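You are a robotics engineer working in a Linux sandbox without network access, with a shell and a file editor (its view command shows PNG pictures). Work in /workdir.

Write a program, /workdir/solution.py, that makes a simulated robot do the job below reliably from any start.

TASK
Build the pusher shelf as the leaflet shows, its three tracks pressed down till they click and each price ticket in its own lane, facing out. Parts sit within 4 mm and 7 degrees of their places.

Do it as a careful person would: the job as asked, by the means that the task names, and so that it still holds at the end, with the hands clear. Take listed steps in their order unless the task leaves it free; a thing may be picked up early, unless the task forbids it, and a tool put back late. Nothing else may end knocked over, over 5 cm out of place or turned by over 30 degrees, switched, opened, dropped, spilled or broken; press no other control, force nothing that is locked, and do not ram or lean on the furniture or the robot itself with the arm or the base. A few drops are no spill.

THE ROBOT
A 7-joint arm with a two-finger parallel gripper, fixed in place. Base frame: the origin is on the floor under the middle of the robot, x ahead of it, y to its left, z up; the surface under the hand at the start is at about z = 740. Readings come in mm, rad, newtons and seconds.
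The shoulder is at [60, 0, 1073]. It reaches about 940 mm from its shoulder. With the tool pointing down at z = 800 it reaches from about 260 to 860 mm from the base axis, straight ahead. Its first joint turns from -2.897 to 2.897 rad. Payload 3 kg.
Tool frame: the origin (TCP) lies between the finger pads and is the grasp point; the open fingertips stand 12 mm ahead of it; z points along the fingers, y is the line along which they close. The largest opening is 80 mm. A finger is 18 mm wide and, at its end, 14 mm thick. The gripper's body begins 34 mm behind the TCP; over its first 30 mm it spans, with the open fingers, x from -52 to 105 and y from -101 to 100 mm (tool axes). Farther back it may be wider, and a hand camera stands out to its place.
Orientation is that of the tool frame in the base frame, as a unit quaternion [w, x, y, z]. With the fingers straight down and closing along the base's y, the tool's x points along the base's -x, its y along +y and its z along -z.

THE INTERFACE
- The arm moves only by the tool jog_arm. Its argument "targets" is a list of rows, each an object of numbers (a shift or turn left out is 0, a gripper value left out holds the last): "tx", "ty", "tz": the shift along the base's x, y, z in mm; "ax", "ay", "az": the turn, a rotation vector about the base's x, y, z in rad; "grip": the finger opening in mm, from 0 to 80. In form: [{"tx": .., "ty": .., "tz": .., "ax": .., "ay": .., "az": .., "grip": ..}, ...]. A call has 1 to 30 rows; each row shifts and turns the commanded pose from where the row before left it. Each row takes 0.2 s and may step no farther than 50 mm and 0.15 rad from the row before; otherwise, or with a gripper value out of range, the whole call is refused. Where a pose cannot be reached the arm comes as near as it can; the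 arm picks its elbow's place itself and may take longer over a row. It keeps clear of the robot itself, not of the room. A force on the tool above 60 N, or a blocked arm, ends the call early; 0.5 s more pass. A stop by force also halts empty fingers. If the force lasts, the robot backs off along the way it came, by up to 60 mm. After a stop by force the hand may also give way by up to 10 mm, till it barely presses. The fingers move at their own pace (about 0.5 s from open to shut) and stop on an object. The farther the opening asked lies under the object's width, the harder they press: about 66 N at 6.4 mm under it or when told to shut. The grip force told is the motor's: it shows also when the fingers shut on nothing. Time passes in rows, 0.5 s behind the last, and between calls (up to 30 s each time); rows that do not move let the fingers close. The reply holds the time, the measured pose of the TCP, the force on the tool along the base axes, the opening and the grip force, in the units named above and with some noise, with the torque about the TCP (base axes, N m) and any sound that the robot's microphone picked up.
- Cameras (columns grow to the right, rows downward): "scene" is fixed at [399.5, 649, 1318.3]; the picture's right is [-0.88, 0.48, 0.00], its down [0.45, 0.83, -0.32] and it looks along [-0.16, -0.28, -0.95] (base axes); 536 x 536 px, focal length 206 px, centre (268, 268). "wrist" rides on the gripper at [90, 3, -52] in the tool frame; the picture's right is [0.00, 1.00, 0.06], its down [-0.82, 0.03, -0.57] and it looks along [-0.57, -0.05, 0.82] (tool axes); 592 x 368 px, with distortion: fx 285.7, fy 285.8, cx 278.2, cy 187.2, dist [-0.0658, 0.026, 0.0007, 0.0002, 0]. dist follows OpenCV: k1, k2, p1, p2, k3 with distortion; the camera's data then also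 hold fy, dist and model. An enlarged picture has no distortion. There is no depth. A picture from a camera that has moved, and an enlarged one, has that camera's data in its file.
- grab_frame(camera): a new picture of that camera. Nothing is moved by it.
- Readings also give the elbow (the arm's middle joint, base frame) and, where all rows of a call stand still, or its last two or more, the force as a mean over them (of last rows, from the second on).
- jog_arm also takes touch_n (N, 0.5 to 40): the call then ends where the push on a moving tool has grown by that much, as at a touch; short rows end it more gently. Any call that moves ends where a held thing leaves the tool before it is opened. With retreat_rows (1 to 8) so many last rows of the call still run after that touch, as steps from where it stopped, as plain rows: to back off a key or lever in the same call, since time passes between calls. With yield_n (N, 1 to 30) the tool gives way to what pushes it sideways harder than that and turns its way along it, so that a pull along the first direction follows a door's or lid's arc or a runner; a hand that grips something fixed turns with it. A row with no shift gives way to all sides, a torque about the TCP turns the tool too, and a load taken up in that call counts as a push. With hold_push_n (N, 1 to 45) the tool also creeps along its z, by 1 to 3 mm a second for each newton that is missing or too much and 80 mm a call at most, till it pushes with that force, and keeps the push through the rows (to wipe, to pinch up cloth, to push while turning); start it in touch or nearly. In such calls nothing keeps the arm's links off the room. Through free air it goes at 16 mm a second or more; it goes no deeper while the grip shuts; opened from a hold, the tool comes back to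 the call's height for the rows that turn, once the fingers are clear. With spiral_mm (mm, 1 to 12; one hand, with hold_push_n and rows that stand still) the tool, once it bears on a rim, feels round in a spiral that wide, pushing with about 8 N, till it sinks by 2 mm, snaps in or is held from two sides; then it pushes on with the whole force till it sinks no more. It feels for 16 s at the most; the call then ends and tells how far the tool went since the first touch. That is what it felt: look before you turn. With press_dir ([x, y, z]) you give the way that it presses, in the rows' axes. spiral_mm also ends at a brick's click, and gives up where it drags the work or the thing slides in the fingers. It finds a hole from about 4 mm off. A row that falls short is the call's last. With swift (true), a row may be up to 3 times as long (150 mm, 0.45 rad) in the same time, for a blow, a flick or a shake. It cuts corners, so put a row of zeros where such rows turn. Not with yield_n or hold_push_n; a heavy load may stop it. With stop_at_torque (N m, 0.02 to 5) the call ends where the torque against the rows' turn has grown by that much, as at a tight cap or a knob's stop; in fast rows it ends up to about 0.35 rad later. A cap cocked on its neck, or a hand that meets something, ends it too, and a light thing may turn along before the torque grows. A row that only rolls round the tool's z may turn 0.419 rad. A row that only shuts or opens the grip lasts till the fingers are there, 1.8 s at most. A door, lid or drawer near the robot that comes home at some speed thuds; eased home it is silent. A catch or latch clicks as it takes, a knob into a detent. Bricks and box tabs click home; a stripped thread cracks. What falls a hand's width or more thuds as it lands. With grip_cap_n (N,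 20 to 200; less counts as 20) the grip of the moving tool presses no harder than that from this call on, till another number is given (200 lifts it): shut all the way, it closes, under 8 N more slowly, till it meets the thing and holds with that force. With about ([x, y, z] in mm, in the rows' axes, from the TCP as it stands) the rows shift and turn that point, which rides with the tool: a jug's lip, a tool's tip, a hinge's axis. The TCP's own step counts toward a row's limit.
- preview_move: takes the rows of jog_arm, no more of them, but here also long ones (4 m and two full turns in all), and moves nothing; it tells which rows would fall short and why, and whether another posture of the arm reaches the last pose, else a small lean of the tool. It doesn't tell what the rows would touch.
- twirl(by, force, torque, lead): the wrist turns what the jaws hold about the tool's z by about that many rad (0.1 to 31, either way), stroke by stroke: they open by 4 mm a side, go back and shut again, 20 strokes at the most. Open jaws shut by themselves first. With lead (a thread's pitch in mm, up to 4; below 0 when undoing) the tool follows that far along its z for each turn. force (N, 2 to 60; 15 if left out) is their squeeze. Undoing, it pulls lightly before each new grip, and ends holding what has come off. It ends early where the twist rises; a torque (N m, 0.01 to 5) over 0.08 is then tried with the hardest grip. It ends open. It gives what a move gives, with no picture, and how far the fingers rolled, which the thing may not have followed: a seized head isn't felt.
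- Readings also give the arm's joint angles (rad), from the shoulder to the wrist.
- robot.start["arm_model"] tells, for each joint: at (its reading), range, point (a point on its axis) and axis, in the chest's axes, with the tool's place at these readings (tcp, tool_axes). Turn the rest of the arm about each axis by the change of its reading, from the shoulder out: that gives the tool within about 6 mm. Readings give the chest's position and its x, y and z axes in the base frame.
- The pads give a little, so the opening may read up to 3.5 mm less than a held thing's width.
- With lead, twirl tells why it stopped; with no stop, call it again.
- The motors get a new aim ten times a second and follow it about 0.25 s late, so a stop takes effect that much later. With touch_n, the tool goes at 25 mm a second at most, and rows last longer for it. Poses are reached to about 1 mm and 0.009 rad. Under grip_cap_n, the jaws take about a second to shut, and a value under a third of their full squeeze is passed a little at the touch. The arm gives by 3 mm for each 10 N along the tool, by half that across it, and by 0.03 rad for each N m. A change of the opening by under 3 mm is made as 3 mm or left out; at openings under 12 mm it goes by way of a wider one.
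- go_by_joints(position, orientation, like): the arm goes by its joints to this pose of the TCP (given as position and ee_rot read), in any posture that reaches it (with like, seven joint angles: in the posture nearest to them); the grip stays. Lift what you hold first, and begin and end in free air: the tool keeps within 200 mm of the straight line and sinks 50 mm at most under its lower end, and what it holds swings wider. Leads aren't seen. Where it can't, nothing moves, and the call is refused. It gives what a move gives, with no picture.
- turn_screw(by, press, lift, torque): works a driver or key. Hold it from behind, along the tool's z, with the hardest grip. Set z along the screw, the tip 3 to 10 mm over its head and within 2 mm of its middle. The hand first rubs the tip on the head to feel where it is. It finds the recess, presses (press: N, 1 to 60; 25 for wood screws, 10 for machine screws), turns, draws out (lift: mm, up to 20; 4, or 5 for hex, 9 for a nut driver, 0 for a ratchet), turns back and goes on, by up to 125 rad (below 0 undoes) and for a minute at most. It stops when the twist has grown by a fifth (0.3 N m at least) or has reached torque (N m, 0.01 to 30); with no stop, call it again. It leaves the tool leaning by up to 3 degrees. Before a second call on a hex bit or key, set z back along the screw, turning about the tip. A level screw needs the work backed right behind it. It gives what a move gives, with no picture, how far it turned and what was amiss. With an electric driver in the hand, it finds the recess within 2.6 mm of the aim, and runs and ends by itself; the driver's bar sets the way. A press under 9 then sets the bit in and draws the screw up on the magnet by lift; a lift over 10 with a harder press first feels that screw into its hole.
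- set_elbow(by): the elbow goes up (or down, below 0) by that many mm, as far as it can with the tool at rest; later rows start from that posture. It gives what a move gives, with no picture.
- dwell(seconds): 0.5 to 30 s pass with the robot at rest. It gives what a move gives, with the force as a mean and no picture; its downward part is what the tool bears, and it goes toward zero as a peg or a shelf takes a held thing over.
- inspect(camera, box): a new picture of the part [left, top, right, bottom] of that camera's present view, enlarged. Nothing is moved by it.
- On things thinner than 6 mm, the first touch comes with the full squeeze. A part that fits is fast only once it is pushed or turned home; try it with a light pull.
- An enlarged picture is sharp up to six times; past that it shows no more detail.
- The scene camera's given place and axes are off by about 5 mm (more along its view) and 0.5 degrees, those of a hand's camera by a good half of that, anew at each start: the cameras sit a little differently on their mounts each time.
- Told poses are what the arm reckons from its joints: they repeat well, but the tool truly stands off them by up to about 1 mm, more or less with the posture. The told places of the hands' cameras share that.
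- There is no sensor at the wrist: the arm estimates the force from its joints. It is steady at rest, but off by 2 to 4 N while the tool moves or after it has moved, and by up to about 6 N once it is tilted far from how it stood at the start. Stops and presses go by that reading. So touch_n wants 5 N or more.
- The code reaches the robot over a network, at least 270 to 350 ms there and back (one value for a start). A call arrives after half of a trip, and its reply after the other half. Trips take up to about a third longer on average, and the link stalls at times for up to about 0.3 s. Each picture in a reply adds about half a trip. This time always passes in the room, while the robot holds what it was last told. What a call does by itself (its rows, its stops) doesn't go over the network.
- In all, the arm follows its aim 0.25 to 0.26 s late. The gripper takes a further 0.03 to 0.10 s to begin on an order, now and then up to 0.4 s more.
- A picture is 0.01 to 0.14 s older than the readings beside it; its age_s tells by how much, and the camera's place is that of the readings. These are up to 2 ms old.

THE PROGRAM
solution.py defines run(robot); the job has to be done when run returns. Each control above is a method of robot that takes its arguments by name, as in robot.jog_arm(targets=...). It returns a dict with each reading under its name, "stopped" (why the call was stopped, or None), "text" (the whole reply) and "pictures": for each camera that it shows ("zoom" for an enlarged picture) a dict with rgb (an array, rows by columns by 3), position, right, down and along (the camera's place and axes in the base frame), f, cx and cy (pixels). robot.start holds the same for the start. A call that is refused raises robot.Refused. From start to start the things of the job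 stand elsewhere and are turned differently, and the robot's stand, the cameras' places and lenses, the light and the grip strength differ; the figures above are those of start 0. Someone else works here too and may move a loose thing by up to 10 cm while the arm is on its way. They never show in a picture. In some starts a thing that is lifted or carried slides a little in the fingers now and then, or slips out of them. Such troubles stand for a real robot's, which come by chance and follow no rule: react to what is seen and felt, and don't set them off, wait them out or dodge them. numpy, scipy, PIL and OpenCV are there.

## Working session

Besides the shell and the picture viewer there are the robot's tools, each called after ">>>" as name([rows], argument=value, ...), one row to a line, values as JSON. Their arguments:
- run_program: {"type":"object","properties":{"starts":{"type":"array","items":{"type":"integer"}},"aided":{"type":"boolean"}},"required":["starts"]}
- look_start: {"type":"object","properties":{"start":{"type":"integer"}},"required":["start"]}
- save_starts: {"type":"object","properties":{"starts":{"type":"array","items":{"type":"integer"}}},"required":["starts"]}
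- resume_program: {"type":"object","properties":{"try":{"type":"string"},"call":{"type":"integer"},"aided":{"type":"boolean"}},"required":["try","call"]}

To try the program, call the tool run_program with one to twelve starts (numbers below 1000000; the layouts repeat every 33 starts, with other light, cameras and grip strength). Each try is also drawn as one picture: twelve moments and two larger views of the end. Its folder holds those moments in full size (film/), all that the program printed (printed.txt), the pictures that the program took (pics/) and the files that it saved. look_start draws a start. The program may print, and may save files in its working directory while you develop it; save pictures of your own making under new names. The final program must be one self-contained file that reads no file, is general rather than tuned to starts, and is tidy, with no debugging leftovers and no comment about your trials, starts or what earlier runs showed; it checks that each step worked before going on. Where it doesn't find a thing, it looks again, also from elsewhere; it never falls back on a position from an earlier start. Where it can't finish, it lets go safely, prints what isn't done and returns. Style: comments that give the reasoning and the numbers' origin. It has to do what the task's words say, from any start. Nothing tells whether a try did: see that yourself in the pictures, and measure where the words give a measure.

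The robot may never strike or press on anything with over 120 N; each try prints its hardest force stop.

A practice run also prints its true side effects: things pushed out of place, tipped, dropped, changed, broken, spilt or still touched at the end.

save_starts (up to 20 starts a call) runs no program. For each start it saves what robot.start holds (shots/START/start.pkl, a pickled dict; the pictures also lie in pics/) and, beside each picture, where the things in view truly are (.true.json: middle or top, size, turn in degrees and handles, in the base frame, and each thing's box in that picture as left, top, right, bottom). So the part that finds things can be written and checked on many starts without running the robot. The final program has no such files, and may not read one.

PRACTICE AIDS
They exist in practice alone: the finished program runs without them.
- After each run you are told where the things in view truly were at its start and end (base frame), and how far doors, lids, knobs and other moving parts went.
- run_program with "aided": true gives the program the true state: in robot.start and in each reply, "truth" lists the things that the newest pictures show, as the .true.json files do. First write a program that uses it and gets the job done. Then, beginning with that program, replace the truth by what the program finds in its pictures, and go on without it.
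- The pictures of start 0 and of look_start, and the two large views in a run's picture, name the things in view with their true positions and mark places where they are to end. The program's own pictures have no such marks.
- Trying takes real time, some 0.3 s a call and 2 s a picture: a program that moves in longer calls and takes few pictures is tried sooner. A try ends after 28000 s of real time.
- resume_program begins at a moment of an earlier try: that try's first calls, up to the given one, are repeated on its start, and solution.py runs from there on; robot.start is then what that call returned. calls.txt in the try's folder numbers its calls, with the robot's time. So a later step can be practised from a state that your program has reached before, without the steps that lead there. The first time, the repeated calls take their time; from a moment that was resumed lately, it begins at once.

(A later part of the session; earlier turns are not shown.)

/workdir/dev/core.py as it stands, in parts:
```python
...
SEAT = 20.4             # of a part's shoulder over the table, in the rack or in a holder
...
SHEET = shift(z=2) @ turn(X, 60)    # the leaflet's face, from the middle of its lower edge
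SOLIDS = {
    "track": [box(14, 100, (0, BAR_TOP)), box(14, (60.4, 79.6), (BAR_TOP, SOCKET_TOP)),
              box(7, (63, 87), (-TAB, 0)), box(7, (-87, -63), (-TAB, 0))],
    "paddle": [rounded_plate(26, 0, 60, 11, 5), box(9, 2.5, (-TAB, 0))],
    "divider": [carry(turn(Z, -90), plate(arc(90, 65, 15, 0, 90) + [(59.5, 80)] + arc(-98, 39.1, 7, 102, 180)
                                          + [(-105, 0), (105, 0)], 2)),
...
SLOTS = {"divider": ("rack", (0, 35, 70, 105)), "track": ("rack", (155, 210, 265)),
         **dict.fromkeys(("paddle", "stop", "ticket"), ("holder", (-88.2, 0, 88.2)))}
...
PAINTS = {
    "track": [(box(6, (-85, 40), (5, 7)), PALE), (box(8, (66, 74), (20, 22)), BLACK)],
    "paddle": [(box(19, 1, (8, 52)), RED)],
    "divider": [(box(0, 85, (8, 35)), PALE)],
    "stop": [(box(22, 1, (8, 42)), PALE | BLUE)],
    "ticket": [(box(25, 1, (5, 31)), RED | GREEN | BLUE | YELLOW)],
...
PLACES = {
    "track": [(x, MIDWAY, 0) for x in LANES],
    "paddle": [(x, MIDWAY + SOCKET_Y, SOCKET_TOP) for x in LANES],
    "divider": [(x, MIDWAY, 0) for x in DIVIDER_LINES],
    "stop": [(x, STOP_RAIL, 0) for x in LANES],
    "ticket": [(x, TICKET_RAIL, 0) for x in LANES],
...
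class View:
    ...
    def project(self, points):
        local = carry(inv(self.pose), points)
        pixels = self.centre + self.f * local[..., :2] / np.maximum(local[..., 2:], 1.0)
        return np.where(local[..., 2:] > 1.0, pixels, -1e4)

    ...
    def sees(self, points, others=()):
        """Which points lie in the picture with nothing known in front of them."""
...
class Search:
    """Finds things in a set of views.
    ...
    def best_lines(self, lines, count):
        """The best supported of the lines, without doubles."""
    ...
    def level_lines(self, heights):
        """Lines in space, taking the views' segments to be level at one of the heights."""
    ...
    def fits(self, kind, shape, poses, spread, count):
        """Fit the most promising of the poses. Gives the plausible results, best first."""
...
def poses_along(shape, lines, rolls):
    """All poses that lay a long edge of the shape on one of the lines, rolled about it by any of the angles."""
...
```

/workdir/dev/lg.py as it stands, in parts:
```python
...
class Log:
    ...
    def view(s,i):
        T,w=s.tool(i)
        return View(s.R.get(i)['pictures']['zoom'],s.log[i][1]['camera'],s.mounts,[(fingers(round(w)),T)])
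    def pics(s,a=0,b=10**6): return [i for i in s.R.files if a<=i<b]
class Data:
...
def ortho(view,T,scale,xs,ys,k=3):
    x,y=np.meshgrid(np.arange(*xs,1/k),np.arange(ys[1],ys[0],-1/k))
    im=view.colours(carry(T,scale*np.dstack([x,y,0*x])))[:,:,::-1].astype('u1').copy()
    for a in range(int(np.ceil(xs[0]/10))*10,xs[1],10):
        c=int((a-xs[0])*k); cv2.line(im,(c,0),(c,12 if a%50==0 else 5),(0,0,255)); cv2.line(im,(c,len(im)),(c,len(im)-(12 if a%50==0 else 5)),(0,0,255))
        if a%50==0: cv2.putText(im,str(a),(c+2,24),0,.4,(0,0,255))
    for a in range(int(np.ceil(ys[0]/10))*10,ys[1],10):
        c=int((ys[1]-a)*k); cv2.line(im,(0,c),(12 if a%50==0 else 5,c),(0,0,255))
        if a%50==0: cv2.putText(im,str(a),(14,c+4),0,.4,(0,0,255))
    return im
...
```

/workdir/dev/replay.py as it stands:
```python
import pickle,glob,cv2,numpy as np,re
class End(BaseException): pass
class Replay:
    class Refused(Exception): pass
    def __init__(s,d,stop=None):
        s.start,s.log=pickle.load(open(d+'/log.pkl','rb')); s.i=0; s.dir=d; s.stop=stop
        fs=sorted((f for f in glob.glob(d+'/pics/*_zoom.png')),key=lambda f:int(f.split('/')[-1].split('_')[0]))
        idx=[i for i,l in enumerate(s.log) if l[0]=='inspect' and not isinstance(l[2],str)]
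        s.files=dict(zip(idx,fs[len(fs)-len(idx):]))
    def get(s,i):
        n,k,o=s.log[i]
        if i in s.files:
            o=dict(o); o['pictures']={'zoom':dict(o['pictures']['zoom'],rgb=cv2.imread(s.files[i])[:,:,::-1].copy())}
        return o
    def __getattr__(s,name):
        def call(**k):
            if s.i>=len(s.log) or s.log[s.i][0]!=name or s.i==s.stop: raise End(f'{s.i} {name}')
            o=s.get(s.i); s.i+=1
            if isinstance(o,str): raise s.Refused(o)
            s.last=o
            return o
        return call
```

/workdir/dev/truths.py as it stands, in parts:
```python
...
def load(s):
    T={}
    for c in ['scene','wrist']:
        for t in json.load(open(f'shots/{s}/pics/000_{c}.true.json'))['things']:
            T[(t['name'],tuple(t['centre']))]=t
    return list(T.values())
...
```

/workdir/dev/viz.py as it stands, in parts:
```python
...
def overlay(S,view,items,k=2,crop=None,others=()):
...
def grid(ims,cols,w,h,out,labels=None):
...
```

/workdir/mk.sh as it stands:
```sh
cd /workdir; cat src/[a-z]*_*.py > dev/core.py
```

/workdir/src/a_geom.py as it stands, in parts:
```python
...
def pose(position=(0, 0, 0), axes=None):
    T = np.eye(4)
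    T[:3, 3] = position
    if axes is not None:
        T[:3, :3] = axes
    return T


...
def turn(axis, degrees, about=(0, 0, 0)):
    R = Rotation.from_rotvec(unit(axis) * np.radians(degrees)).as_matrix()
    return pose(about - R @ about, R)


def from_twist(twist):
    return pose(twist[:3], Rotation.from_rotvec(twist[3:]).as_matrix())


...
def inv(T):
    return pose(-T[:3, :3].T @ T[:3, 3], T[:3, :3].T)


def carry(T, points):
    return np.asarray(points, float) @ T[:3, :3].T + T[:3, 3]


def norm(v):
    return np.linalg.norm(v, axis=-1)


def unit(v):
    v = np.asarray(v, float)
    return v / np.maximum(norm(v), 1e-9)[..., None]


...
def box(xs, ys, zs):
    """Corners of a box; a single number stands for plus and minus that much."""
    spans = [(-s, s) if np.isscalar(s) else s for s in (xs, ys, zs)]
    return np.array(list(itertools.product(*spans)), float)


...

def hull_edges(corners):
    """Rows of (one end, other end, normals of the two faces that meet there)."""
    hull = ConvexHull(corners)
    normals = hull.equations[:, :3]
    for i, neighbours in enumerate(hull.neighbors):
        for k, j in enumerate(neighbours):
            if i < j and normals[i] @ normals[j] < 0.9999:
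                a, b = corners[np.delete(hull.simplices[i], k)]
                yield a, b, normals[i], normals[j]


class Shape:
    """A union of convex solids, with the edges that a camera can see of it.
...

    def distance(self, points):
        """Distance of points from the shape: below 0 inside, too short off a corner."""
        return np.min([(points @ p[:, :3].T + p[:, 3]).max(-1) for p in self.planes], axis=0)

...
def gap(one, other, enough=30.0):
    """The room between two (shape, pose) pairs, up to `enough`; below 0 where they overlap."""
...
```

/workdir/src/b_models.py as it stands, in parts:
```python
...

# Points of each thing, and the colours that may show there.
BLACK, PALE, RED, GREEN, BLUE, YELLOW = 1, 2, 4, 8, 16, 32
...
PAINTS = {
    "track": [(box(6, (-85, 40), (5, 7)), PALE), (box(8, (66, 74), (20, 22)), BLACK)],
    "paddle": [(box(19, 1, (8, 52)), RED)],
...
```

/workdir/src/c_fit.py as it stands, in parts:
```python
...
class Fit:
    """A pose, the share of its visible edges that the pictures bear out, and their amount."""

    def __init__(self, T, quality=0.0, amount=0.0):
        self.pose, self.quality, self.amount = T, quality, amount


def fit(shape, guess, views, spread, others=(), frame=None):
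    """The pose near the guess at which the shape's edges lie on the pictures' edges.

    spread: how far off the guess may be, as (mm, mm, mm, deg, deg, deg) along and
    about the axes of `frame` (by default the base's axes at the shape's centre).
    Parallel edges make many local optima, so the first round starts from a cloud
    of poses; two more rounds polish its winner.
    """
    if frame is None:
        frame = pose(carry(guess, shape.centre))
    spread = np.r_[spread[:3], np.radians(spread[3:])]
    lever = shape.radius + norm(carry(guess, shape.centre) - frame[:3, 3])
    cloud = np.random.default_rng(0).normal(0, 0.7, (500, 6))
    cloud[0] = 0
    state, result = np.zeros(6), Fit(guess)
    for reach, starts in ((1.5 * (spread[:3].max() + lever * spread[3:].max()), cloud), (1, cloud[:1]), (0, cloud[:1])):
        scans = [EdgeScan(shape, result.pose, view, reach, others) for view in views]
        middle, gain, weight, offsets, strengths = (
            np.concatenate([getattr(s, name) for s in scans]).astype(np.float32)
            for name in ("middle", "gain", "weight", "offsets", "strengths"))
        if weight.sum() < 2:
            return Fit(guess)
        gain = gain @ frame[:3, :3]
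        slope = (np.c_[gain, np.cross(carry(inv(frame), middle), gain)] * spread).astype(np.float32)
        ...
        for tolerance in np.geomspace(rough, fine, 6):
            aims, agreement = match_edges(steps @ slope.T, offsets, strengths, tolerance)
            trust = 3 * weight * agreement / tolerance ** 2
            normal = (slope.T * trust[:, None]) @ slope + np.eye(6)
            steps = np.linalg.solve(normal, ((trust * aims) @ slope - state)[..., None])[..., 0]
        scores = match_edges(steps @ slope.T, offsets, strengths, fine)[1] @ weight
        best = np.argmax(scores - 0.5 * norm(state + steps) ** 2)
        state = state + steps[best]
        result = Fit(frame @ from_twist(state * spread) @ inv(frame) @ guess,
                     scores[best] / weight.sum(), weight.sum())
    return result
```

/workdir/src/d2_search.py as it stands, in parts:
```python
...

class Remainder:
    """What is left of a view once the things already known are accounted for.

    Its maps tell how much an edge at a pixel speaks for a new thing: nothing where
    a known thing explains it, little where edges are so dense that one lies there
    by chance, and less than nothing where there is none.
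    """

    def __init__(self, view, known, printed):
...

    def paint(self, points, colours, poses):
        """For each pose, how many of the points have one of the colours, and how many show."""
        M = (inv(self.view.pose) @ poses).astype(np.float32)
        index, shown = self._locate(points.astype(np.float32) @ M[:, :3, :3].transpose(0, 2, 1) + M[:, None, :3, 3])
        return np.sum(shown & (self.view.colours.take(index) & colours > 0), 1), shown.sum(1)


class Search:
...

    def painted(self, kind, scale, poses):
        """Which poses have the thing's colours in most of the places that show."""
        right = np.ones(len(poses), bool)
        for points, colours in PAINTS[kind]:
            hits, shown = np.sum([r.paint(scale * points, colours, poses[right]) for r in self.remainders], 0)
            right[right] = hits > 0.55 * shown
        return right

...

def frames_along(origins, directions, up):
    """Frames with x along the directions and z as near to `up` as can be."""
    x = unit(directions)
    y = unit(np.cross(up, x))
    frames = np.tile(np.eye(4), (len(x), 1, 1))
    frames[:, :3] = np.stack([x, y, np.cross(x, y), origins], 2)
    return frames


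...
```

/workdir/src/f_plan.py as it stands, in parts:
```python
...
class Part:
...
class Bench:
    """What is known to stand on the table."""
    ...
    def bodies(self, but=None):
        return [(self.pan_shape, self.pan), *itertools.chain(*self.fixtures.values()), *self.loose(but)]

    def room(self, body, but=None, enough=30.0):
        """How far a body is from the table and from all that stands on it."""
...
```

View /tmp/a.png

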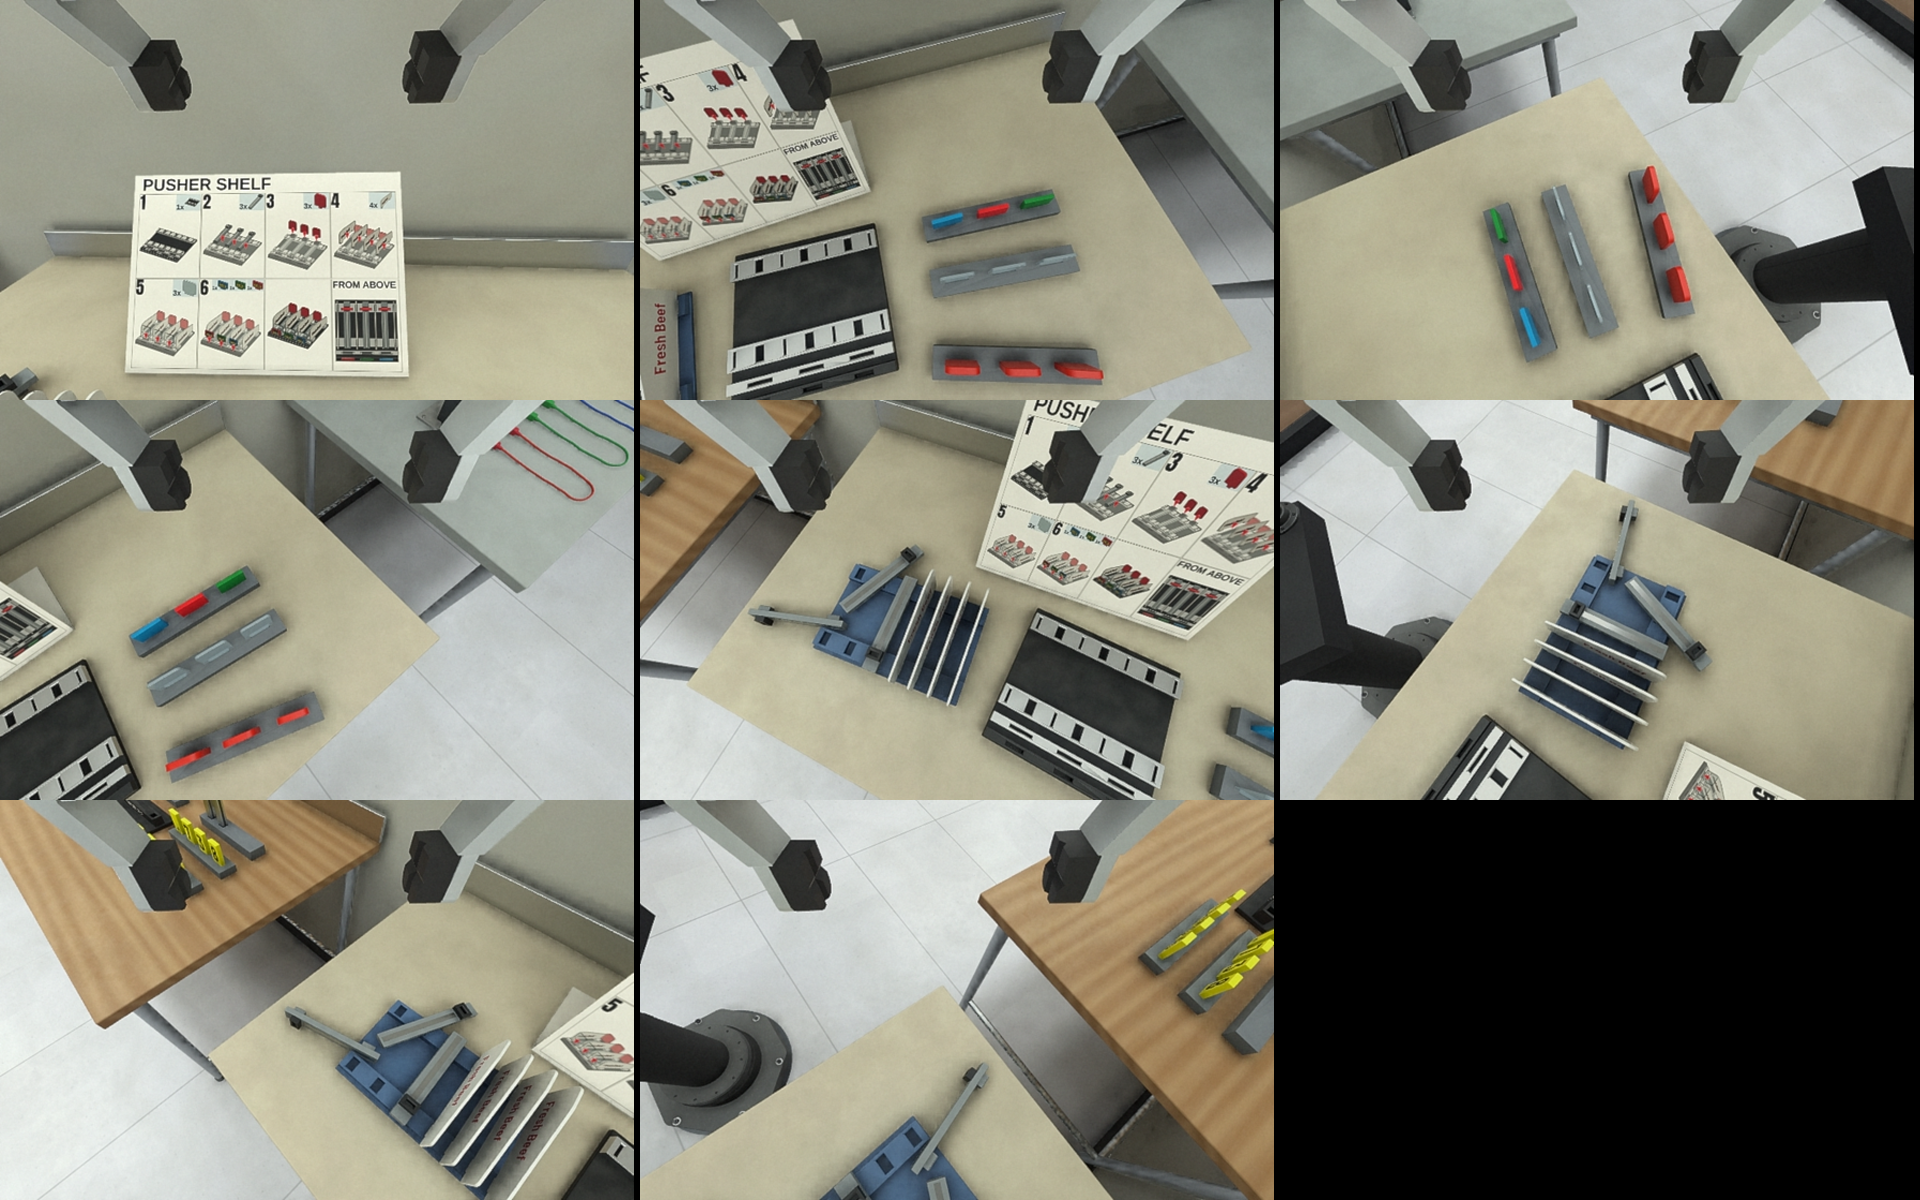

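```bash
cd /workdir && sed -i 's/im=view.colours(carry(T,scale\*np.dstack(\[x,y,0\*x\])))/im=sample(view.rgb,view.project(carry(T,scale*np.dstack([x,y,0*x]))))/' dev/lg.py && python - <<'E'
import sys; sys.path.insert(0,'dev')
from lg import *
ims=[]
for s in (12,25,3):
    D=Data(s); B=Bench(D.pan,D.scale)
    def upright(se,sh,hs):
        L=se.level_lines(B.table+np.array(hs)); L=se.best_lines(L[(norm(L[:,1]-L[:,0])>60)&(norm(L-D.pan[:3,3]).max(1)<750)],150)
        P=poses_along(sh,L,[0]); return P[(P[:,2,2]>.999)&(abs(P[:,2,3]-B.table)<1)]
    se=Search(D.leaf+[D.sv[0],D.sv[3]],B); fs=[]
    for sc in (.92,.96,1,1.04,1.08):
        sh=Shape(SOLIDS['leaflet'],sc); r=se.fits('leaflet',sh,upright(se,sh,[2*sc,sh.corners[:,2].max()]),(8,8,1,.1,.1,1.5),2)
        for f in r: f.shape=sh
        fs+=r
    f=max(fs,key=lambda f:f.evidence)
    ims.append(ortho(D.leaf[0],f.pose@SHEET,f.shape.scale,(80,220),(-10,130)))
for s in (0,12,16):
    L=Log(f'runs/010_start{s}')
    for N in L.notes:
        if N['kind']=='ticket':
            for i in L.pics(N['i0'],N['i1'])[:1]: ims.append(overlay(S,L.view(i),[(Shape(SOLIDS['ticket'],L.scale),N['pick'],(255,255,255))],2,20))
grid(ims,6,320,320,'/tmp/a.png')
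E
```

```text
(no output)
```

View /tmp/a.png

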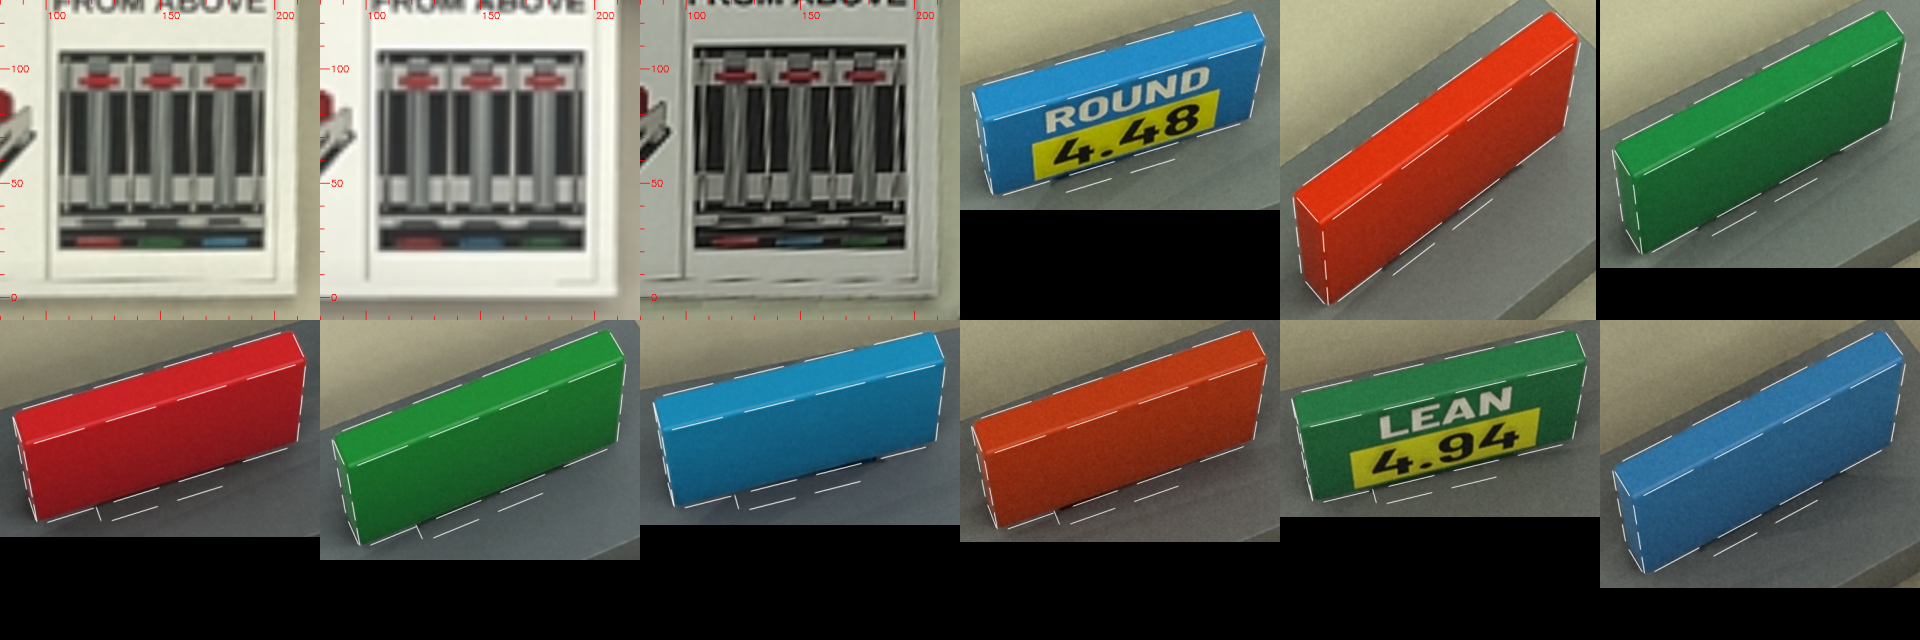

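```bash
cd /workdir && python - <<'E'
import re
p='src/c_fit.py'; s=open(p).read()
s=s.replace('''    about the axes of `frame` (by default the base's axes at the shape's centre).''','''    about the axes of `frame` (by default the shape's own axes, at its centre).''')
s=s.replace('''        frame = pose(carry(guess, shape.centre))
    spread = np.r_[spread[:3], np.radians(spread[3:])]
    lever = shape.radius + norm(carry(guess, shape.centre) - frame[:3, 3])
''','''        frame = guess @ pose(shape.centre)
    spread = np.r_[spread[:3], np.radians(spread[3:])]
    sway = (levers(carry(inv(frame) @ guess, shape.corners)) * spread[3:]).max()
''')
s=s.replace("1.5 * (spread[:3].max() + lever * spread[3:].max())","1.5 * (spread[:3].max() + sway)")
s=s.replace('''    """A pose, the share of its visible edges that the pictures bear out, and their amount."""

    def __init__(self, T, quality=0.0, amount=0.0):
        self.pose, self.quality, self.amount = T, quality, amount
''','''    """A pose, and the share of its visible edges that the pictures bear out."""

    def __init__(self, T, quality=0.0):
        self.pose, self.quality = T, quality
''')
s=s.replace('''        result = Fit(frame @ from_twist(state * spread) @ inv(frame) @ guess,
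                     scores[best] / weight.sum(), weight.sum())''','''        result = Fit(frame @ from_twist(state * spread) @ inv(frame) @ guess, scores[best] / weight.sum())''')
open(p,'w').write(s)

p='src/a_geom.py'; s=open(p).read()
s=s.replace('''def hull_edges(corners):''','''def levers(points):
    """How far the points reach out from each of the three axes."""
    return np.sqrt(np.sum(points ** 2, 1)[:, None] - points ** 2).max(0)


def hull_edges(corners):''')
s=s.replace('''    def distance(self, points):''','''    def spread(self, mm):
        """Shifts along and turns about its axes that each move the shape's corners by so many mm."""
        return np.r_[mm, mm, mm, np.degrees(mm / levers(self.corners - self.centre))]

    def distance(self, points):''')
open(p,'w').write(s)

p='src/d2_search.py'; s=open(p).read()
a=s.index('    def painted(self, kind, scale, poses):'); b=s.index('def frames_along(')
s=s[:a]+'''    def paint(self, paints, scale, poses):
        """For each pose, the least share of points that show the right colour, over the thing's paints."""
        shares = []
        for points, colours in paints:
            hits, shown = np.sum([r.paint(scale * points, colours, poses) for r in self.remainders], 0)
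            shares.append((hits + 0.5) / (shown + 1))
        return np.min(shares, 0)

    def evidence(self, edges, poses, fine=False):
        chunks = np.array_split(poses, len(poses) * len(edges) // 100000 + 1)
        return np.hstack([np.sum([r.evidence(edges, chunk, fine) for r in self.remainders], 0) for chunk in chunks])

    def merit(self, kind, shape, poses):
        evidence, shown = self.evidence(shape.edges, poses)
        return evidence - 0.25 * shown * np.maximum(0.8 - self.paint(PAINTS[kind], shape.scale, poses), 0)

    def best_poses(self, kind, shape, poses, count):
        """The most promising of the poses, without doubles."""
        poses = poses[np.argsort(-self.merit(kind, shape, poses))]
        corners = shape.corners[::3] @ poses[:, :3, :3].transpose(0, 2, 1) + poses[:, None, :3, 3]
        left, kept = np.arange(len(poses)), []
        while len(left) and len(kept) < count:
            kept.append(left[0])
            left = left[norm(corners[left] - corners[left[0]]).max(1) > 9]
        return poses[kept]

    def shaken(self, kind, shape, poses, spread):
        """Each pose moved to the best of an ever narrower cloud round it."""
        clouds = np.random.default_rng(0).normal(0, np.r_[spread[:3], np.radians(spread[3:])], (4, 30, 6))
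        clouds[:, 0] = 0
        for twists, share in zip(clouds, (1, 0.7, 0.5, 0.3)):
            cloud = poses[:, None] @ [pose(shape.centre) @ from_twist(share * t) @ pose(-shape.centre) for t in twists]
            best = self.merit(kind, shape, cloud.reshape(-1, 4, 4)).reshape(-1, len(twists)).argmax(1)
            poses = cloud[np.arange(len(poses)), best]
        return poses

    def sift(self, kind, shape, poses, spread, count):
        """Narrow many rough poses down to a few, by ever dearer tests, and fit these."""
        poses = poses[self.paint(PAINTS[kind][:1], shape.scale, poses) > 0.5]
        poses = poses[np.argsort(-self.evidence(shape.edges[::3], poses)[0])[:4000]]
        centres = poses[:, :3, :3] @ shape.centre + poses[:, :3, 3]
        poses = poses[np.all([other.distance(carry(inv(T), centres)) > 0 for other, T in self.known], 0)]
        poses = self.shaken(kind, shape, self.best_poses(kind, shape, poses, 12 * count), spread)
        return self.near(kind, shape, self.best_poses(kind, shape, poses, count), spread)

    def near(self, kind, shape, poses, spread):
        """Fit the shape from each of the poses. Gives the plausible results, best first."""
        found = []
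        for guess in poses:
            T = fit(shape, guess, self.views, spread, self.known).pose
            (evidence,), (shown,) = self.evidence(shape.edges, T[None], fine=True)
            # A real thing has its colours, runs through nothing else, and rests on something.
            if (evidence > CLEAR * max(shown, 10) and self.paint(PAINTS[kind], shape.scale, T[None]) > 0.5
                    and self.bench.room((shape.bare, T), self.but, 0) > -3.5 and self.bench.room((shape, T), self.but, 5) < 5):
                found.append(Sighting(shape, T, evidence, evidence / shown))
        return ranked(found)

    def standing(self, kind, shape, heights, count):
        """Sightings of a thing that stands on the table, with level edges at these heights."""
        lines = self.level_lines(self.bench.table + heights)
        lines = lines[(norm(lines[:, 1] - lines[:, 0]) > 60) & (norm(lines - self.bench.pan[:3, 3]).max(1) < WORK_RADIUS)]
        poses = poses_along(shape, self.best_lines(lines, 150), [0])
        poses = poses[(poses[:, 2, 2] > 0.999) & (abs(poses[:, 2, 3] - self.bench.table) < 1)]
        return self.sift(kind, shape, poses, (5, 5, 0.5, 0.05, 0.05, 1), count)

    def seated(self, kind):
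        """Sightings of parts in the slots of the rack or the holders."""
        fixture, places = SLOTS[kind]
        shape = self.bench.shapes[kind]
        # Plates look alike from both sides, and have some degrees of play in their holders.
        yaws, play = ((0, 180), 0.5) if fixture == "rack" else ((0,), 3)
        poses = np.reshape([T @ pose(shape.scale * np.array([x, 0, SEAT])) @ turn(Z, yaw)
                            for _, T in self.bench.fixtures[fixture] for x in places for yaw in yaws], (-1, 4, 4))
        return self.near(kind, shape, poses[self.paint(PAINTS[kind], shape.scale, poses) > 0.4], (2, 2, 1, 1, 0.5, play))

    def anywhere(self, kind, middle, radius):
        """Sightings of a part that lies in any way within so many mm of a point."""
        shape, lines = self.bench.shapes[kind], self.free_lines
        lines = lines[(norm(lines[:, 1] - lines[:, 0]) > 0.4 * shape.radius) & (norm(lines.mean(1) - middle) < radius)]
        poses = poses_along(shape, self.best_lines(lines, 40), range(0, 360, 15))
        lowest = (poses[:, 2, :3] @ shape.corners.T).min(1) + poses[:, 2, 3] - self.bench.table
        return self.sift(kind, shape, poses[lowest > -6], shape.spread(3), 8)


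'''+s[b:]
s=s.replace('''class Remainder:''','''WORK_RADIUS = 800.0     # all of the kit lies this near the pan
CLEAR = 0.08            # evidence for each piece of edge: real parts reach 0.13 and more, chance stays under 0.06

Sighting = collections.namedtuple("Sighting", "shape pose evidence clearness")


def ranked(sightings):
    """Best first, without those that run through a better one."""
    kept = []
    for one in sorted(sightings, key=lambda sighting: -sighting.evidence):
        if all(norm(carry(one.pose, one.shape.centre) - carry(other.pose, other.shape.centre)) > 20
               and gap(one[:2], other[:2], 0) > -1.5 for other in kept):
            kept.append(one)
    return kept


class Remainder:''')
open(p,'w').write(s)
p='src/a_geom.py'; s=open(p).read(); open(p,'w').write('import collections\n'+s)
E
cat > dev/t_find.py <<'E'
from lg import *
import time
for s in map(int,sys.argv[1:]):
    D=Data(s); B=Bench(D.pan,D.scale); k=D.scale; t0=time.time(); out=[f'== {s}']
    def show(n,fs,m): out.append(n+' '+' '.join('%.0f/%.2f'%(f.evidence,f.clearness) for f in fs[:m])+' %.0fs'%(time.time()-t0))
    se=Search(D.leaf+[D.sv[0],D.sv[3]],B); fs=[]
    for sc in (.92,.96,1,1.04,1.08):
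        sh=Shape(SOLIDS['leaflet'],sc); fs+=se.standing('leaflet',sh,np.array([2*sc,sh.corners[:,2].max()]),1)
    fs=ranked(fs); show('leaf',fs,2); B.fixtures['leaflet'].append(fs[0][:2])
    for kind,n in (('rack',1),('holder',3)):
        se=Search(D.sv,B); sh=B.shapes[kind] if kind!='rack' else Shape(SOLIDS['rack']+[SOLIDS['divider'][0]+(x,0,SEAT) for x in SLOTS['divider'][1]],k)
        fs=se.standing(kind,sh,np.unique(B.shapes[kind].corners[:,2]),4*n); show(kind,fs[n-1:],2)
        B.fixtures[kind]=[(B.shapes[kind],f.pose) for f in fs[:n]]
    err=lambda f,kind: round(min(norm(carry(f.pose,f.shape.centre)-t['centre']) for t in D.truth if kind in t['name']),1)
    for kind in ('divider','paddle','ticket','stop','track'):
        n=len(PLACES[kind]); fs=Search(D.sv,B).seated(kind)
        show(f'{kind} {np.array([err(f,kind) for f in fs[:n]])}',fs[n-1:],2); B.parts+=[Part(kind,f.shape,f.pose) for f in fs[:n]]
    for i in range(3-len(fs)):
        fs=Search(D.sv,B).anywhere('track',B.pan[:3,3],WORK_RADIUS); show(f'\n   loose {np.array([err(f,kind) for f in fs[:3]])}',fs,3)
        if not fs: break
        B.parts.append(Part('track',*fs[0][:2]))
    print(' | '.join(out),flush=True)
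    grid([overlay(S,v,B.bodies(),2) for v in [D.sv[3],D.sv[4],D.sv[5]]],3,640,400,f'/tmp/f{s}.png')
    pickle.dump(([(p.kind,p.pose) for p in B.parts],{k:[(b.scale,T) for b,T in v] for k,v in B.fixtures.items()}),open(f'dev/bench{s}.pkl','wb'))
E
sh mk.sh; export OMP_NUM_THREADS=1; python dev/t_find.py 2 3 7 9 12 15 > /tmp/o1 2>&1 & python dev/t_find.py 16 25 26 27 28 29 > /tmp/o2 2>&1; wait; cat /tmp/o1 /tmp/o2
```

```text
== 2 | leaf 56/0.29 24/0.12 3s | rack 220/0.15 7s | holder 46/0.29 8s | divider [0.9 1.1 1.  1.3] 28/0.13 9s | paddle [0.8 1.3 0.7] 25/0.26 15/0.16 10s | ticket [0.8 1.1 0.6] 16/0.21 11s | stop [0.5 1.  1.2] 14/0.15 12s | track [1.3 0.8]  12s | 
   loose [0.6] 46/0.21 15s
== 3 | leaf 58/0.25 3s | rack 261/0.18 6s | holder 48/0.30 8s | divider [0.9 0.7 0.9 1. ] 38/0.18 9s | paddle [1.5 1.4 1.1] 25/0.27 10s | ticket [1.3 0.6 1. ] 17/0.21 10s | stop [1.2 0.6 0.8] 17/0.18 11s | track [0.7]  12s | 
   loose [0.6 0.9] 62/0.22 54/0.19 15s | 
   loose [0.9] 57/0.21 18s
== 7 | leaf 67/0.29 18/0.08 3s | rack 215/0.13 6s | holder 34/0.22 8s | divider [1.5 1.5 0.8 0.8] 40/0.16 9s | paddle [2.4 1.2 0.9] 23/0.25 10/0.11 10s | ticket [1.8 1.9 2. ] 15/0.18 11s | stop [2.4 2.8 2.8] 16/0.18 12s | track [1.9]  12s | 
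   loose [1.8 3. ] 52/0.18 47/0.16 16s | 
   loose [3.2] 53/0.19 19s
== 9 | leaf 72/0.28 21/0.08 3s | rack 266/0.16 6s | holder 41/0.25 8s | divider [1.  0.7 0.5 0.4] 46/0.18 9s | paddle [1.5 1.1 0.9] 32/0.26 10s | ticket [1.  0.9 0.2] 18/0.23 11s | stop [0.6 1.  0.9] 14/0.12 12s | track [0.9 1.1]  12s | 
   loose [1.3] 50/0.18 16s
== 12 | leaf 79/0.36 18/0.09 3s | rack 226/0.18 6s | holder 44/0.30 19/0.11 8s | divider [1.5 1.7 1.4 2.1] 31/0.17 9s | paddle [0.9 0.5 0.9] 17/0.19 8/0.09 9s | ticket [1.5 1.2 1. ] 15/0.20 10s | stop [1.7 1.3 1.6] 18/0.21 11s | track [1.5]  12s | 
   loose [1.8 1.9] 58/0.21 48/0.21 14s | 
   loose [1.] 55/0.24 17s
== 15 | leaf 86/0.37 50/0.18 3s | rack 305/0.18 7s | holder 45/0.30 33/0.17 9s | divider [1.7 2.  1.8 2. ] 52/0.20 10s | paddle [1.9 1.4 1.2] 20/0.21 11/0.11 10s | ticket [1.2 0.7 0.3] 15/0.19 11s | stop [1.1 0.8 1. ] 17/0.19 12s | track []  13s | 
   loose [1.2] 69/0.23 16s | 
   loose []  19s
== 16 | leaf 65/0.37 21/0.13 3s | rack 211/0.13 6s | holder 39/0.25 29/0.16 8s | divider [1.3 0.9 0.6 1.4] 44/0.20 9s | paddle [1.5 0.8 0.7] 20/0.21 10s | ticket [0.7 1.  0.6] 17/0.22 11s | stop [1.1 0.6 0.5] 15/0.17 11s | track [0.4 0.9]  12s | 
   loose [1.8] 33/0.15 15s
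== 25 | leaf 90/0.38 3s | rack 238/0.18 6s | holder 44/0.28 8s | divider [0.9 1.4 1.1 1. ] 40/0.20 9s | paddle [1.7 1.5 1.6] 14/0.24 11/0.09 10s | ticket [0.8 1.1 0.5] 19/0.24 11s | stop [1.6 2.6 1.3] 17/0.19 11s | track [0.9 1.4]  12s | 
   loose []  15s
== 26 | leaf 70/0.34 17/0.20 3s | rack 252/0.14 6s | holder 47/0.25 17/0.10 8s | divider [0.7 1.4 1.2 1.4] 44/0.16 9s | paddle [0.8 1.1 1.2] 27/0.21 10s | ticket [0.8 0.5 0.9] 15/0.19 11s | stop [1.5 1.6 1.5] 13/0.15 12s | track []  12s | 
   loose [1.2] 64/0.22 15s | 
   loose [1.7] 57/0.20 18s | 
   loose [1.8] 40/0.14 20s
== 27 | leaf 51/0.28 40/0.22 3s | rack 251/0.19 6s | holder 50/0.30 8s | divider [0.9 1.8 2.1 1.9] 35/0.20 9s | paddle [2.  2.6 2.1] 23/0.25 9/0.09 10s | ticket [2.5 2.4 1.9] 19/0.25 10s | stop [1.4 1.9 1.7] 15/0.18 11s | track [1.4 1.9]  12s | 
   loose [2.1] 57/0.21 15s
== 28 | leaf 65/0.35 42/0.22 3s | rack 282/0.19 136/0.09 7s | holder 49/0.29 26/0.16 9s | divider [1.4 1.3 1.6 1.8] 43/0.20 10s | paddle [1.2 1.1 1.7] 24/0.22 10s | ticket [1.5 1.5 1.3] 18/0.22 11s | stop [2.4 1.8 2.1] 17/0.19 12s | track [1.8]  13s | 
   loose [3.2] 59/0.24 17s | 
   loose []  20s
== 29 | leaf 68/0.38 3s | rack 287/0.18 7s | holder 43/0.28 8s | divider [1.5 1.  1.6 1.1] 49/0.22 9s | paddle [1.8 2.9 2.1] 24/0.26 14/0.16 10s | ticket [2.3 2.5 2.1] 16/0.20 11s | stop [1.  1.4 0.7] 15/0.18 12s | track [1.9]  13s | 
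   loose [1.6 2.3] 65/0.23 54/0.19 16s | 
   loose [2.3] 54/0.19 19s
```

```bash
cd /workdir && cat > /tmp/t.py <<'E'
import sys; sys.path.insert(0,'dev')
from lg import *
ims=[]
for s in (15,25,28):
    D=Data(s); B=Bench(D.pan,D.scale); P,F=pickle.load(open(f'dev/bench{s}.pkl','rb'))
    B.parts=[Part(k,B.shapes[k],T) for k,T in P]; B.fixtures={k:[(Shape(SOLIDS[k],sc),T) for sc,T in v] for k,v in F.items()}
    se=Search(D.sv,B)
    for t in D.truth:
        if 'track' in t['name'] and min(norm(p.centre-t['centre']) for p in B.parts)>5:
            c=np.array(t['centre']); L=se.free_lines; L=L[norm(L[:,1]-L[:,0])>40]; L2=se.best_lines(L,200)
            dl=lambda L:(norm(np.cross(c-L[:,0],unit(L[:,1]-L[:,0])))<20)&(norm(L.mean(1)-c)<100)
            print(s,c,c[2]-B.table,t['tilt'],dl(L).sum(),np.nonzero(dl(L2))[0],[int(v.sees(c[None],B.bodies())[0]) for v in D.sv],[(f.evidence,f.clearness,norm(carry(f.pose,f.shape.centre)-c)) for f in se.anywhere('track',c,150)])
            for v in [v for v in D.sv if v.sees(c[None])[0]][:3]:
                p=v.project(c).astype(int); ims.append(np.pad(v.rgb,((80,80),(80,80),(0,0)))[p[1]:p[1]+160,p[0]:p[0]+160][::-1,::-1,::-1].astype('u1'))
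grid(ims,6,300,300,'/tmp/a.png')
E
python /tmp/t.py
```

```text
15 [461. 518. 745.] 14.608503340405264 90 24 [ 29  47  55  57 112 113 120 141 148 153 155 176 193] [1, 0, 1, 1, 1, 1, 0] []
15 [ 44. 690. 745.] 14.608503340405264 90 20 [ 42  44  61  62  80  91 127 135 137 140 156] [0, 0, 0, 1, 1, 1, 1] []
25 [765. 533. 751.] 13.840429178104728 90 19 [ 79  89  92  94 102 103 107 194] [0, 0, 0, 1, 1, 1, 1] [(np.float32(63.624207), np.float32(0.22168714), np.float64(0.7127981281421859))]
28 [799. 323. 760.] 15.127753746878625 90 6 [ 93 110 170] [1, 0, 0, 1, 0, 0, 0] []
```

View /tmp/a.png

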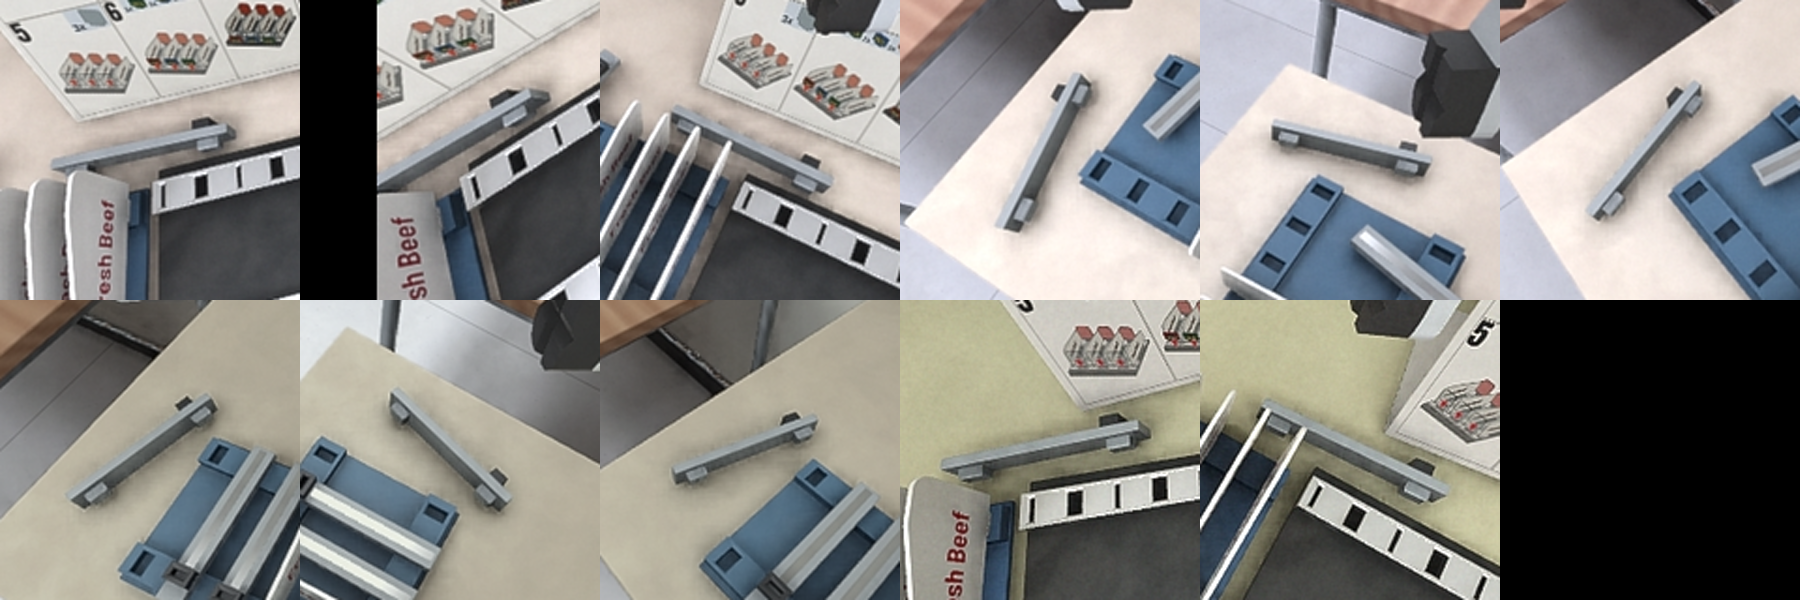

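```bash
cd /workdir && python - <<'E'
p='src/b_models.py'; s=open(p).read()
s=s.replace('''# Points of each thing, and the colours that may show there.''','''# Points of each thing, the colours that may show there and, where it matters, from which side.''')
s=s.replace('''[(box(6, (-85, 40), (5, 7)), PALE), (box(8, (66, 74), (20, 22)), BLACK)]''','''[(box(6, (-85, 40), (5, 7)), PALE | BLACK), (box(8, (66, 74), (20, 22)), BLACK, Z)]''')
open(p,'w').write(s)
p='src/d2_search.py'; s=open(p).read()
s=s.replace('''    def paint(self, points, colours, poses):''','''    def paint(self, poses, points, colours, side=(0, 0, 0)):''')
s=s.replace('''        return np.sum(shown & (self.view.colours''','''        shown &= np.sum(M[:, :3, :3] @ side * M[:, :3, 3], 1) <= 0
        return np.sum(shown & (self.view.colours''')
s=s.replace('''        for points, colours in paints:
            hits, shown = np.sum([r.paint(scale * points, colours, poses) for r in self.remainders], 0)
            shares.append((hits + 0.5) / (shown + 1))''','''        for points, *look in paints:
            hits, shown = np.sum([r.paint(poses, scale * points, *look) for r in self.remainders], 0)
            shares.append((hits + 0.7) / (shown + 1))''')
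s=s.replace('''        lines = lines[(norm(lines[:, 1] - lines[:, 0]) > 0.4 * shape.radius) & (norm(lines.mean(1) - middle) < radius)]
        poses = poses_along(shape, self.best_lines(lines, 40), range(0, 360, 15))''','''        lengths = norm(lines[:, 1] - lines[:, 0]) / shape.radius
        lines = lines[(lengths > 0.4) & (lengths < 2.1) & (norm(lines.mean(1) - middle) < radius)]
        poses = poses_along(shape, self.best_lines(lines, 25 + radius / 8), range(0, 360, 15))''')
open(p,'w').write(s)
E
sh mk.sh; export OMP_NUM_THREADS=1; python dev/t_find.py 15 16 > /tmp/o1 2>&1 & python dev/t_find.py 25 28 > /tmp/o2 2>&1; wait; cat /tmp/o1 /tmp/o2 | grep -v ^==; python - <<'E'
import sys; sys.path.insert(0,'dev')
from lg import *
L=Log('runs/010_start12'); N=L.notes[0]
for i in range(N['i1']-5,L.notes[1]['i0']):
    n,k,o=L.log[i]
    if n=='inspect': continue
    t=k.get('targets',[{}])
    print(i,n[:3],len(t),round(sum(r.get('tz',0) for r in t),1),t[0].get('grip',''),k.get('touch_n',''),o['time'],o['position'],o['ft_force'],o['gripper_width'],(o['stopped'] or '')[:70],o.get('heard',''))
print(o.keys())
E
```

```text
Traceback (most recent call last):
  File "/workdir/dev/t_find.py", line 8, in <module>
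    sh=Shape(SOLIDS['leaflet'],sc); fs+=se.standing('leaflet',sh,np.array([2*sc,sh.corners[:,2].max()]),1)
                                        ~~~~~~~~~~~^^^^^^^^^^^^^^^^^^^^^^^^^^^^^^^^^^^^^^^^^^^^^^^^^^^^^^^
  File "/workdir/dev/core.py", line 793, in standing
    return self.sift(kind, shape, poses, (5, 5, 0.5, 0.05, 0.05, 1), count)
           ~~~~~~~~~^^^^^^^^^^^^^^^^^^^^^^^^^^^^^^^^^^^^^^^^^^^^^^^^^^^^^^^
  File "/workdir/dev/core.py", line 768, in sift
    poses = poses[self.paint(PAINTS[kind][:1], shape.scale, poses) > 0.5]
                  ~~~~~~~~~~^^^^^^^^^^^^^^^^^^^^^^^^^^^^^^^^^^^^^^
  File "/workdir/dev/core.py", line 734, in paint
    hits, shown = np.sum([r.paint(poses, scale * points, *look) for r in self.remainders], 0)
                          ~~~~~~~^^^^^^^^^^^^^^^^^^^^^^^^^^^^^^
  File "/workdir/dev/core.py", line 663, in paint
    shown &= np.sum(M[:, :3, :3] @ side * M[:, :3, 3], 1) <= 0
ValueError: operands could not be broadcast together with shapes (12020,8) (12020,) (12020,8) 
Traceback (most recent call last):
  File "/workdir/dev/t_find.py", line 8, in <module>
    sh=Shape(SOLIDS['leaflet'],sc); fs+=se.standing('leaflet',sh,np.array([2*sc,sh.corners[:,2].max()]),1)
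                                        ~~~~~~~~~~~^^^^^^^^^^^^^^^^^^^^^^^^^^^^^^^^^^^^^^^^^^^^^^^^^^^^^^^
  File "/workdir/dev/core.py", line 793, in standing
    return self.sift(kind, shape, poses, (5, 5, 0.5, 0.05, 0.05, 1), count)
           ~~~~~~~~~^^^^^^^^^^^^^^^^^^^^^^^^^^^^^^^^^^^^^^^^^^^^^^^^^^^^^^^
  File "/workdir/dev/core.py", line 768, in sift
    poses = poses[self.paint(PAINTS[kind][:1], shape.scale, poses) > 0.5]
                  ~~~~~~~~~~^^^^^^^^^^^^^^^^^^^^^^^^^^^^^^^^^^^^^^
  File "/workdir/dev/core.py", line 734, in paint
    hits, shown = np.sum([r.paint(poses, scale * points, *look) for r in self.remainders], 0)
                          ~~~~~~~^^^^^^^^^^^^^^^^^^^^^^^^^^^^^^
  File "/workdir/dev/core.py", line 663, in paint
    shown &= np.sum(M[:, :3, :3] @ side * M[:, :3, 3], 1) <= 0
ValueError: operands could not be broadcast together with shapes (10316,8) (10316,) (10316,8) Traceback (most recent call last):
  File "<stdin>", line 4, in <module>
KeyError: 'i1'
```

```bash
cd /workdir && sed -i 's/side \* M\[:, :3, 3\], 1) <= 0/side * M[:, :3, 3], 1, keepdims=True) <= 0/' src/d2_search.py
sh mk.sh; export OMP_NUM_THREADS=1; python dev/t_find.py 15 16 > /tmp/o1 2>&1 & python dev/t_find.py 25 28 > /tmp/o2 2>&1; wait; cat /tmp/o1 /tmp/o2 | grep -v ^==; python - <<'E'
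import sys; sys.path.insert(0,'dev')
from lg import *
L=Log('runs/010_start16'); N=L.notes[0]
for i in range(N['i1']-5,L.notes[1]['i0']):
    n,k,o=L.log[i]
    if n=='inspect': continue
    t=k.get('targets',[{}])
    print(i,n[:3],len(t),round(sum(r.get('tz',0) for r in t),1),t[0].get('grip',''),k.get('touch_n',''),o['time'],o['position'],o['ft_force'],o['gripper_width'],(o['stopped'] or '')[:70],o.get('heard',''))
print(o.keys(),o['pictures'].keys())
E
grep -h "no plan" runs/010*/printed.txt; grep -l "no plan" runs/010*/printed.txt
```

```text
   loose [1.2] 69/0.23 19s | 
   loose [1.4 0.7] 60/0.21 50/0.16 25s | 
   loose [0.7] 51/0.17 31s
   loose [1.8] 33/0.15 18s
   loose [1.8] 62/0.22 19s
   loose [2.4] 59/0.24 18s | 
   loose [1.1] 44/0.20 24s
12 go_ 1 0   29.5 [517.3, 744.8, 1002.0] [-1.3, 0.2, -0.4] 80.0  
13 jog 1 0 31.245729725779313  30.9 [517.2, 744.8, 1002.0] [-1.4, 0.2, -0.5] 31.0  
14 jog 6 -170.3   33.0 [518.2, 745.0, 833.0] [-0.1, -0.7, 0.8] 31.0  
15 jog 8 -36.3  10 35.5 [517.7, 744.9, 795.7] [0.4, 0.7, 0.9] 31.0  
16 jog 1 0 0.0  36.8 [517.5, 744.9, 795.7] [-0.3, 0.7, 0.2] 20.9  
18 jog 6 20.0   39.3 [517.5, 744.7, 815.5] [-1.0, 0.9, -1.9] 20.9  
19 jog 7 186.6   41.5 [517.1, 744.6, 1001.8] [0.5, -0.4, -1.9] 20.9  
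no plan track
no plan track
no plan red ticket
runs/010_start12/printed.txt
runs/010_start2/printed.txtTraceback (most recent call last):
  File "<stdin>", line 8, in <module>
TypeError: string indices must be integers, not 'str'
```

```bash
cd /workdir && python - <<'E'
import sys; sys.path.insert(0,'dev')
from lg import *
import glob,collections
C=collections.Counter()
for d in glob.glob('runs/010*'):
    for n,k,o in Replay(d).log:
        if isinstance(o,str): C[o[:200]]+=1
        elif o.get('stopped'): C[''.join(c for c in o['stopped'] if not c.isdigit())[:150]]+=1
for k,v in C.items(): print(v,k)
L=Log('runs/010_start3'); N=L.notes[0]
for i in range(N['i2']-1,L.notes[1]['i0']):
    n,k,o=L.log[i]
    if n=='inspect' or isinstance(o,str): continue
    t=k.get('targets',[{}])
    print(i,n[:3],len(t),round(sum(r.get('tz',0) for r in t),1),t[0].get('grip',''),k.get('touch_n',''),o['time'],o['position'],o['ft_force'],o['gripper_width'],(o['stopped'] or '')[:30],o.get('heard',''))
print(o.keys(),o['pictures'].keys(),L.start['arm_model']['range'])
E
```

```text
1 it found no way there; nothing moved
116 stopped in row : the force on the tool changed by as much as was asked; the commanded pose now lies on the row's line, as far along as the tool got
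6 stopped in row : the held thing left the tool; the commanded pose is now the measured one
2 stopped in row : the force on the tool passed its limit at  N (the readings are from after the stop); the commanded pose is now the measured one
7 stopped in row : it sank and bears again, or is held from two sides; the commanded pose is now the measured oneTraceback (most recent call last):
  File "<stdin>", line 11, in <module>
KeyError: 'i2'
```

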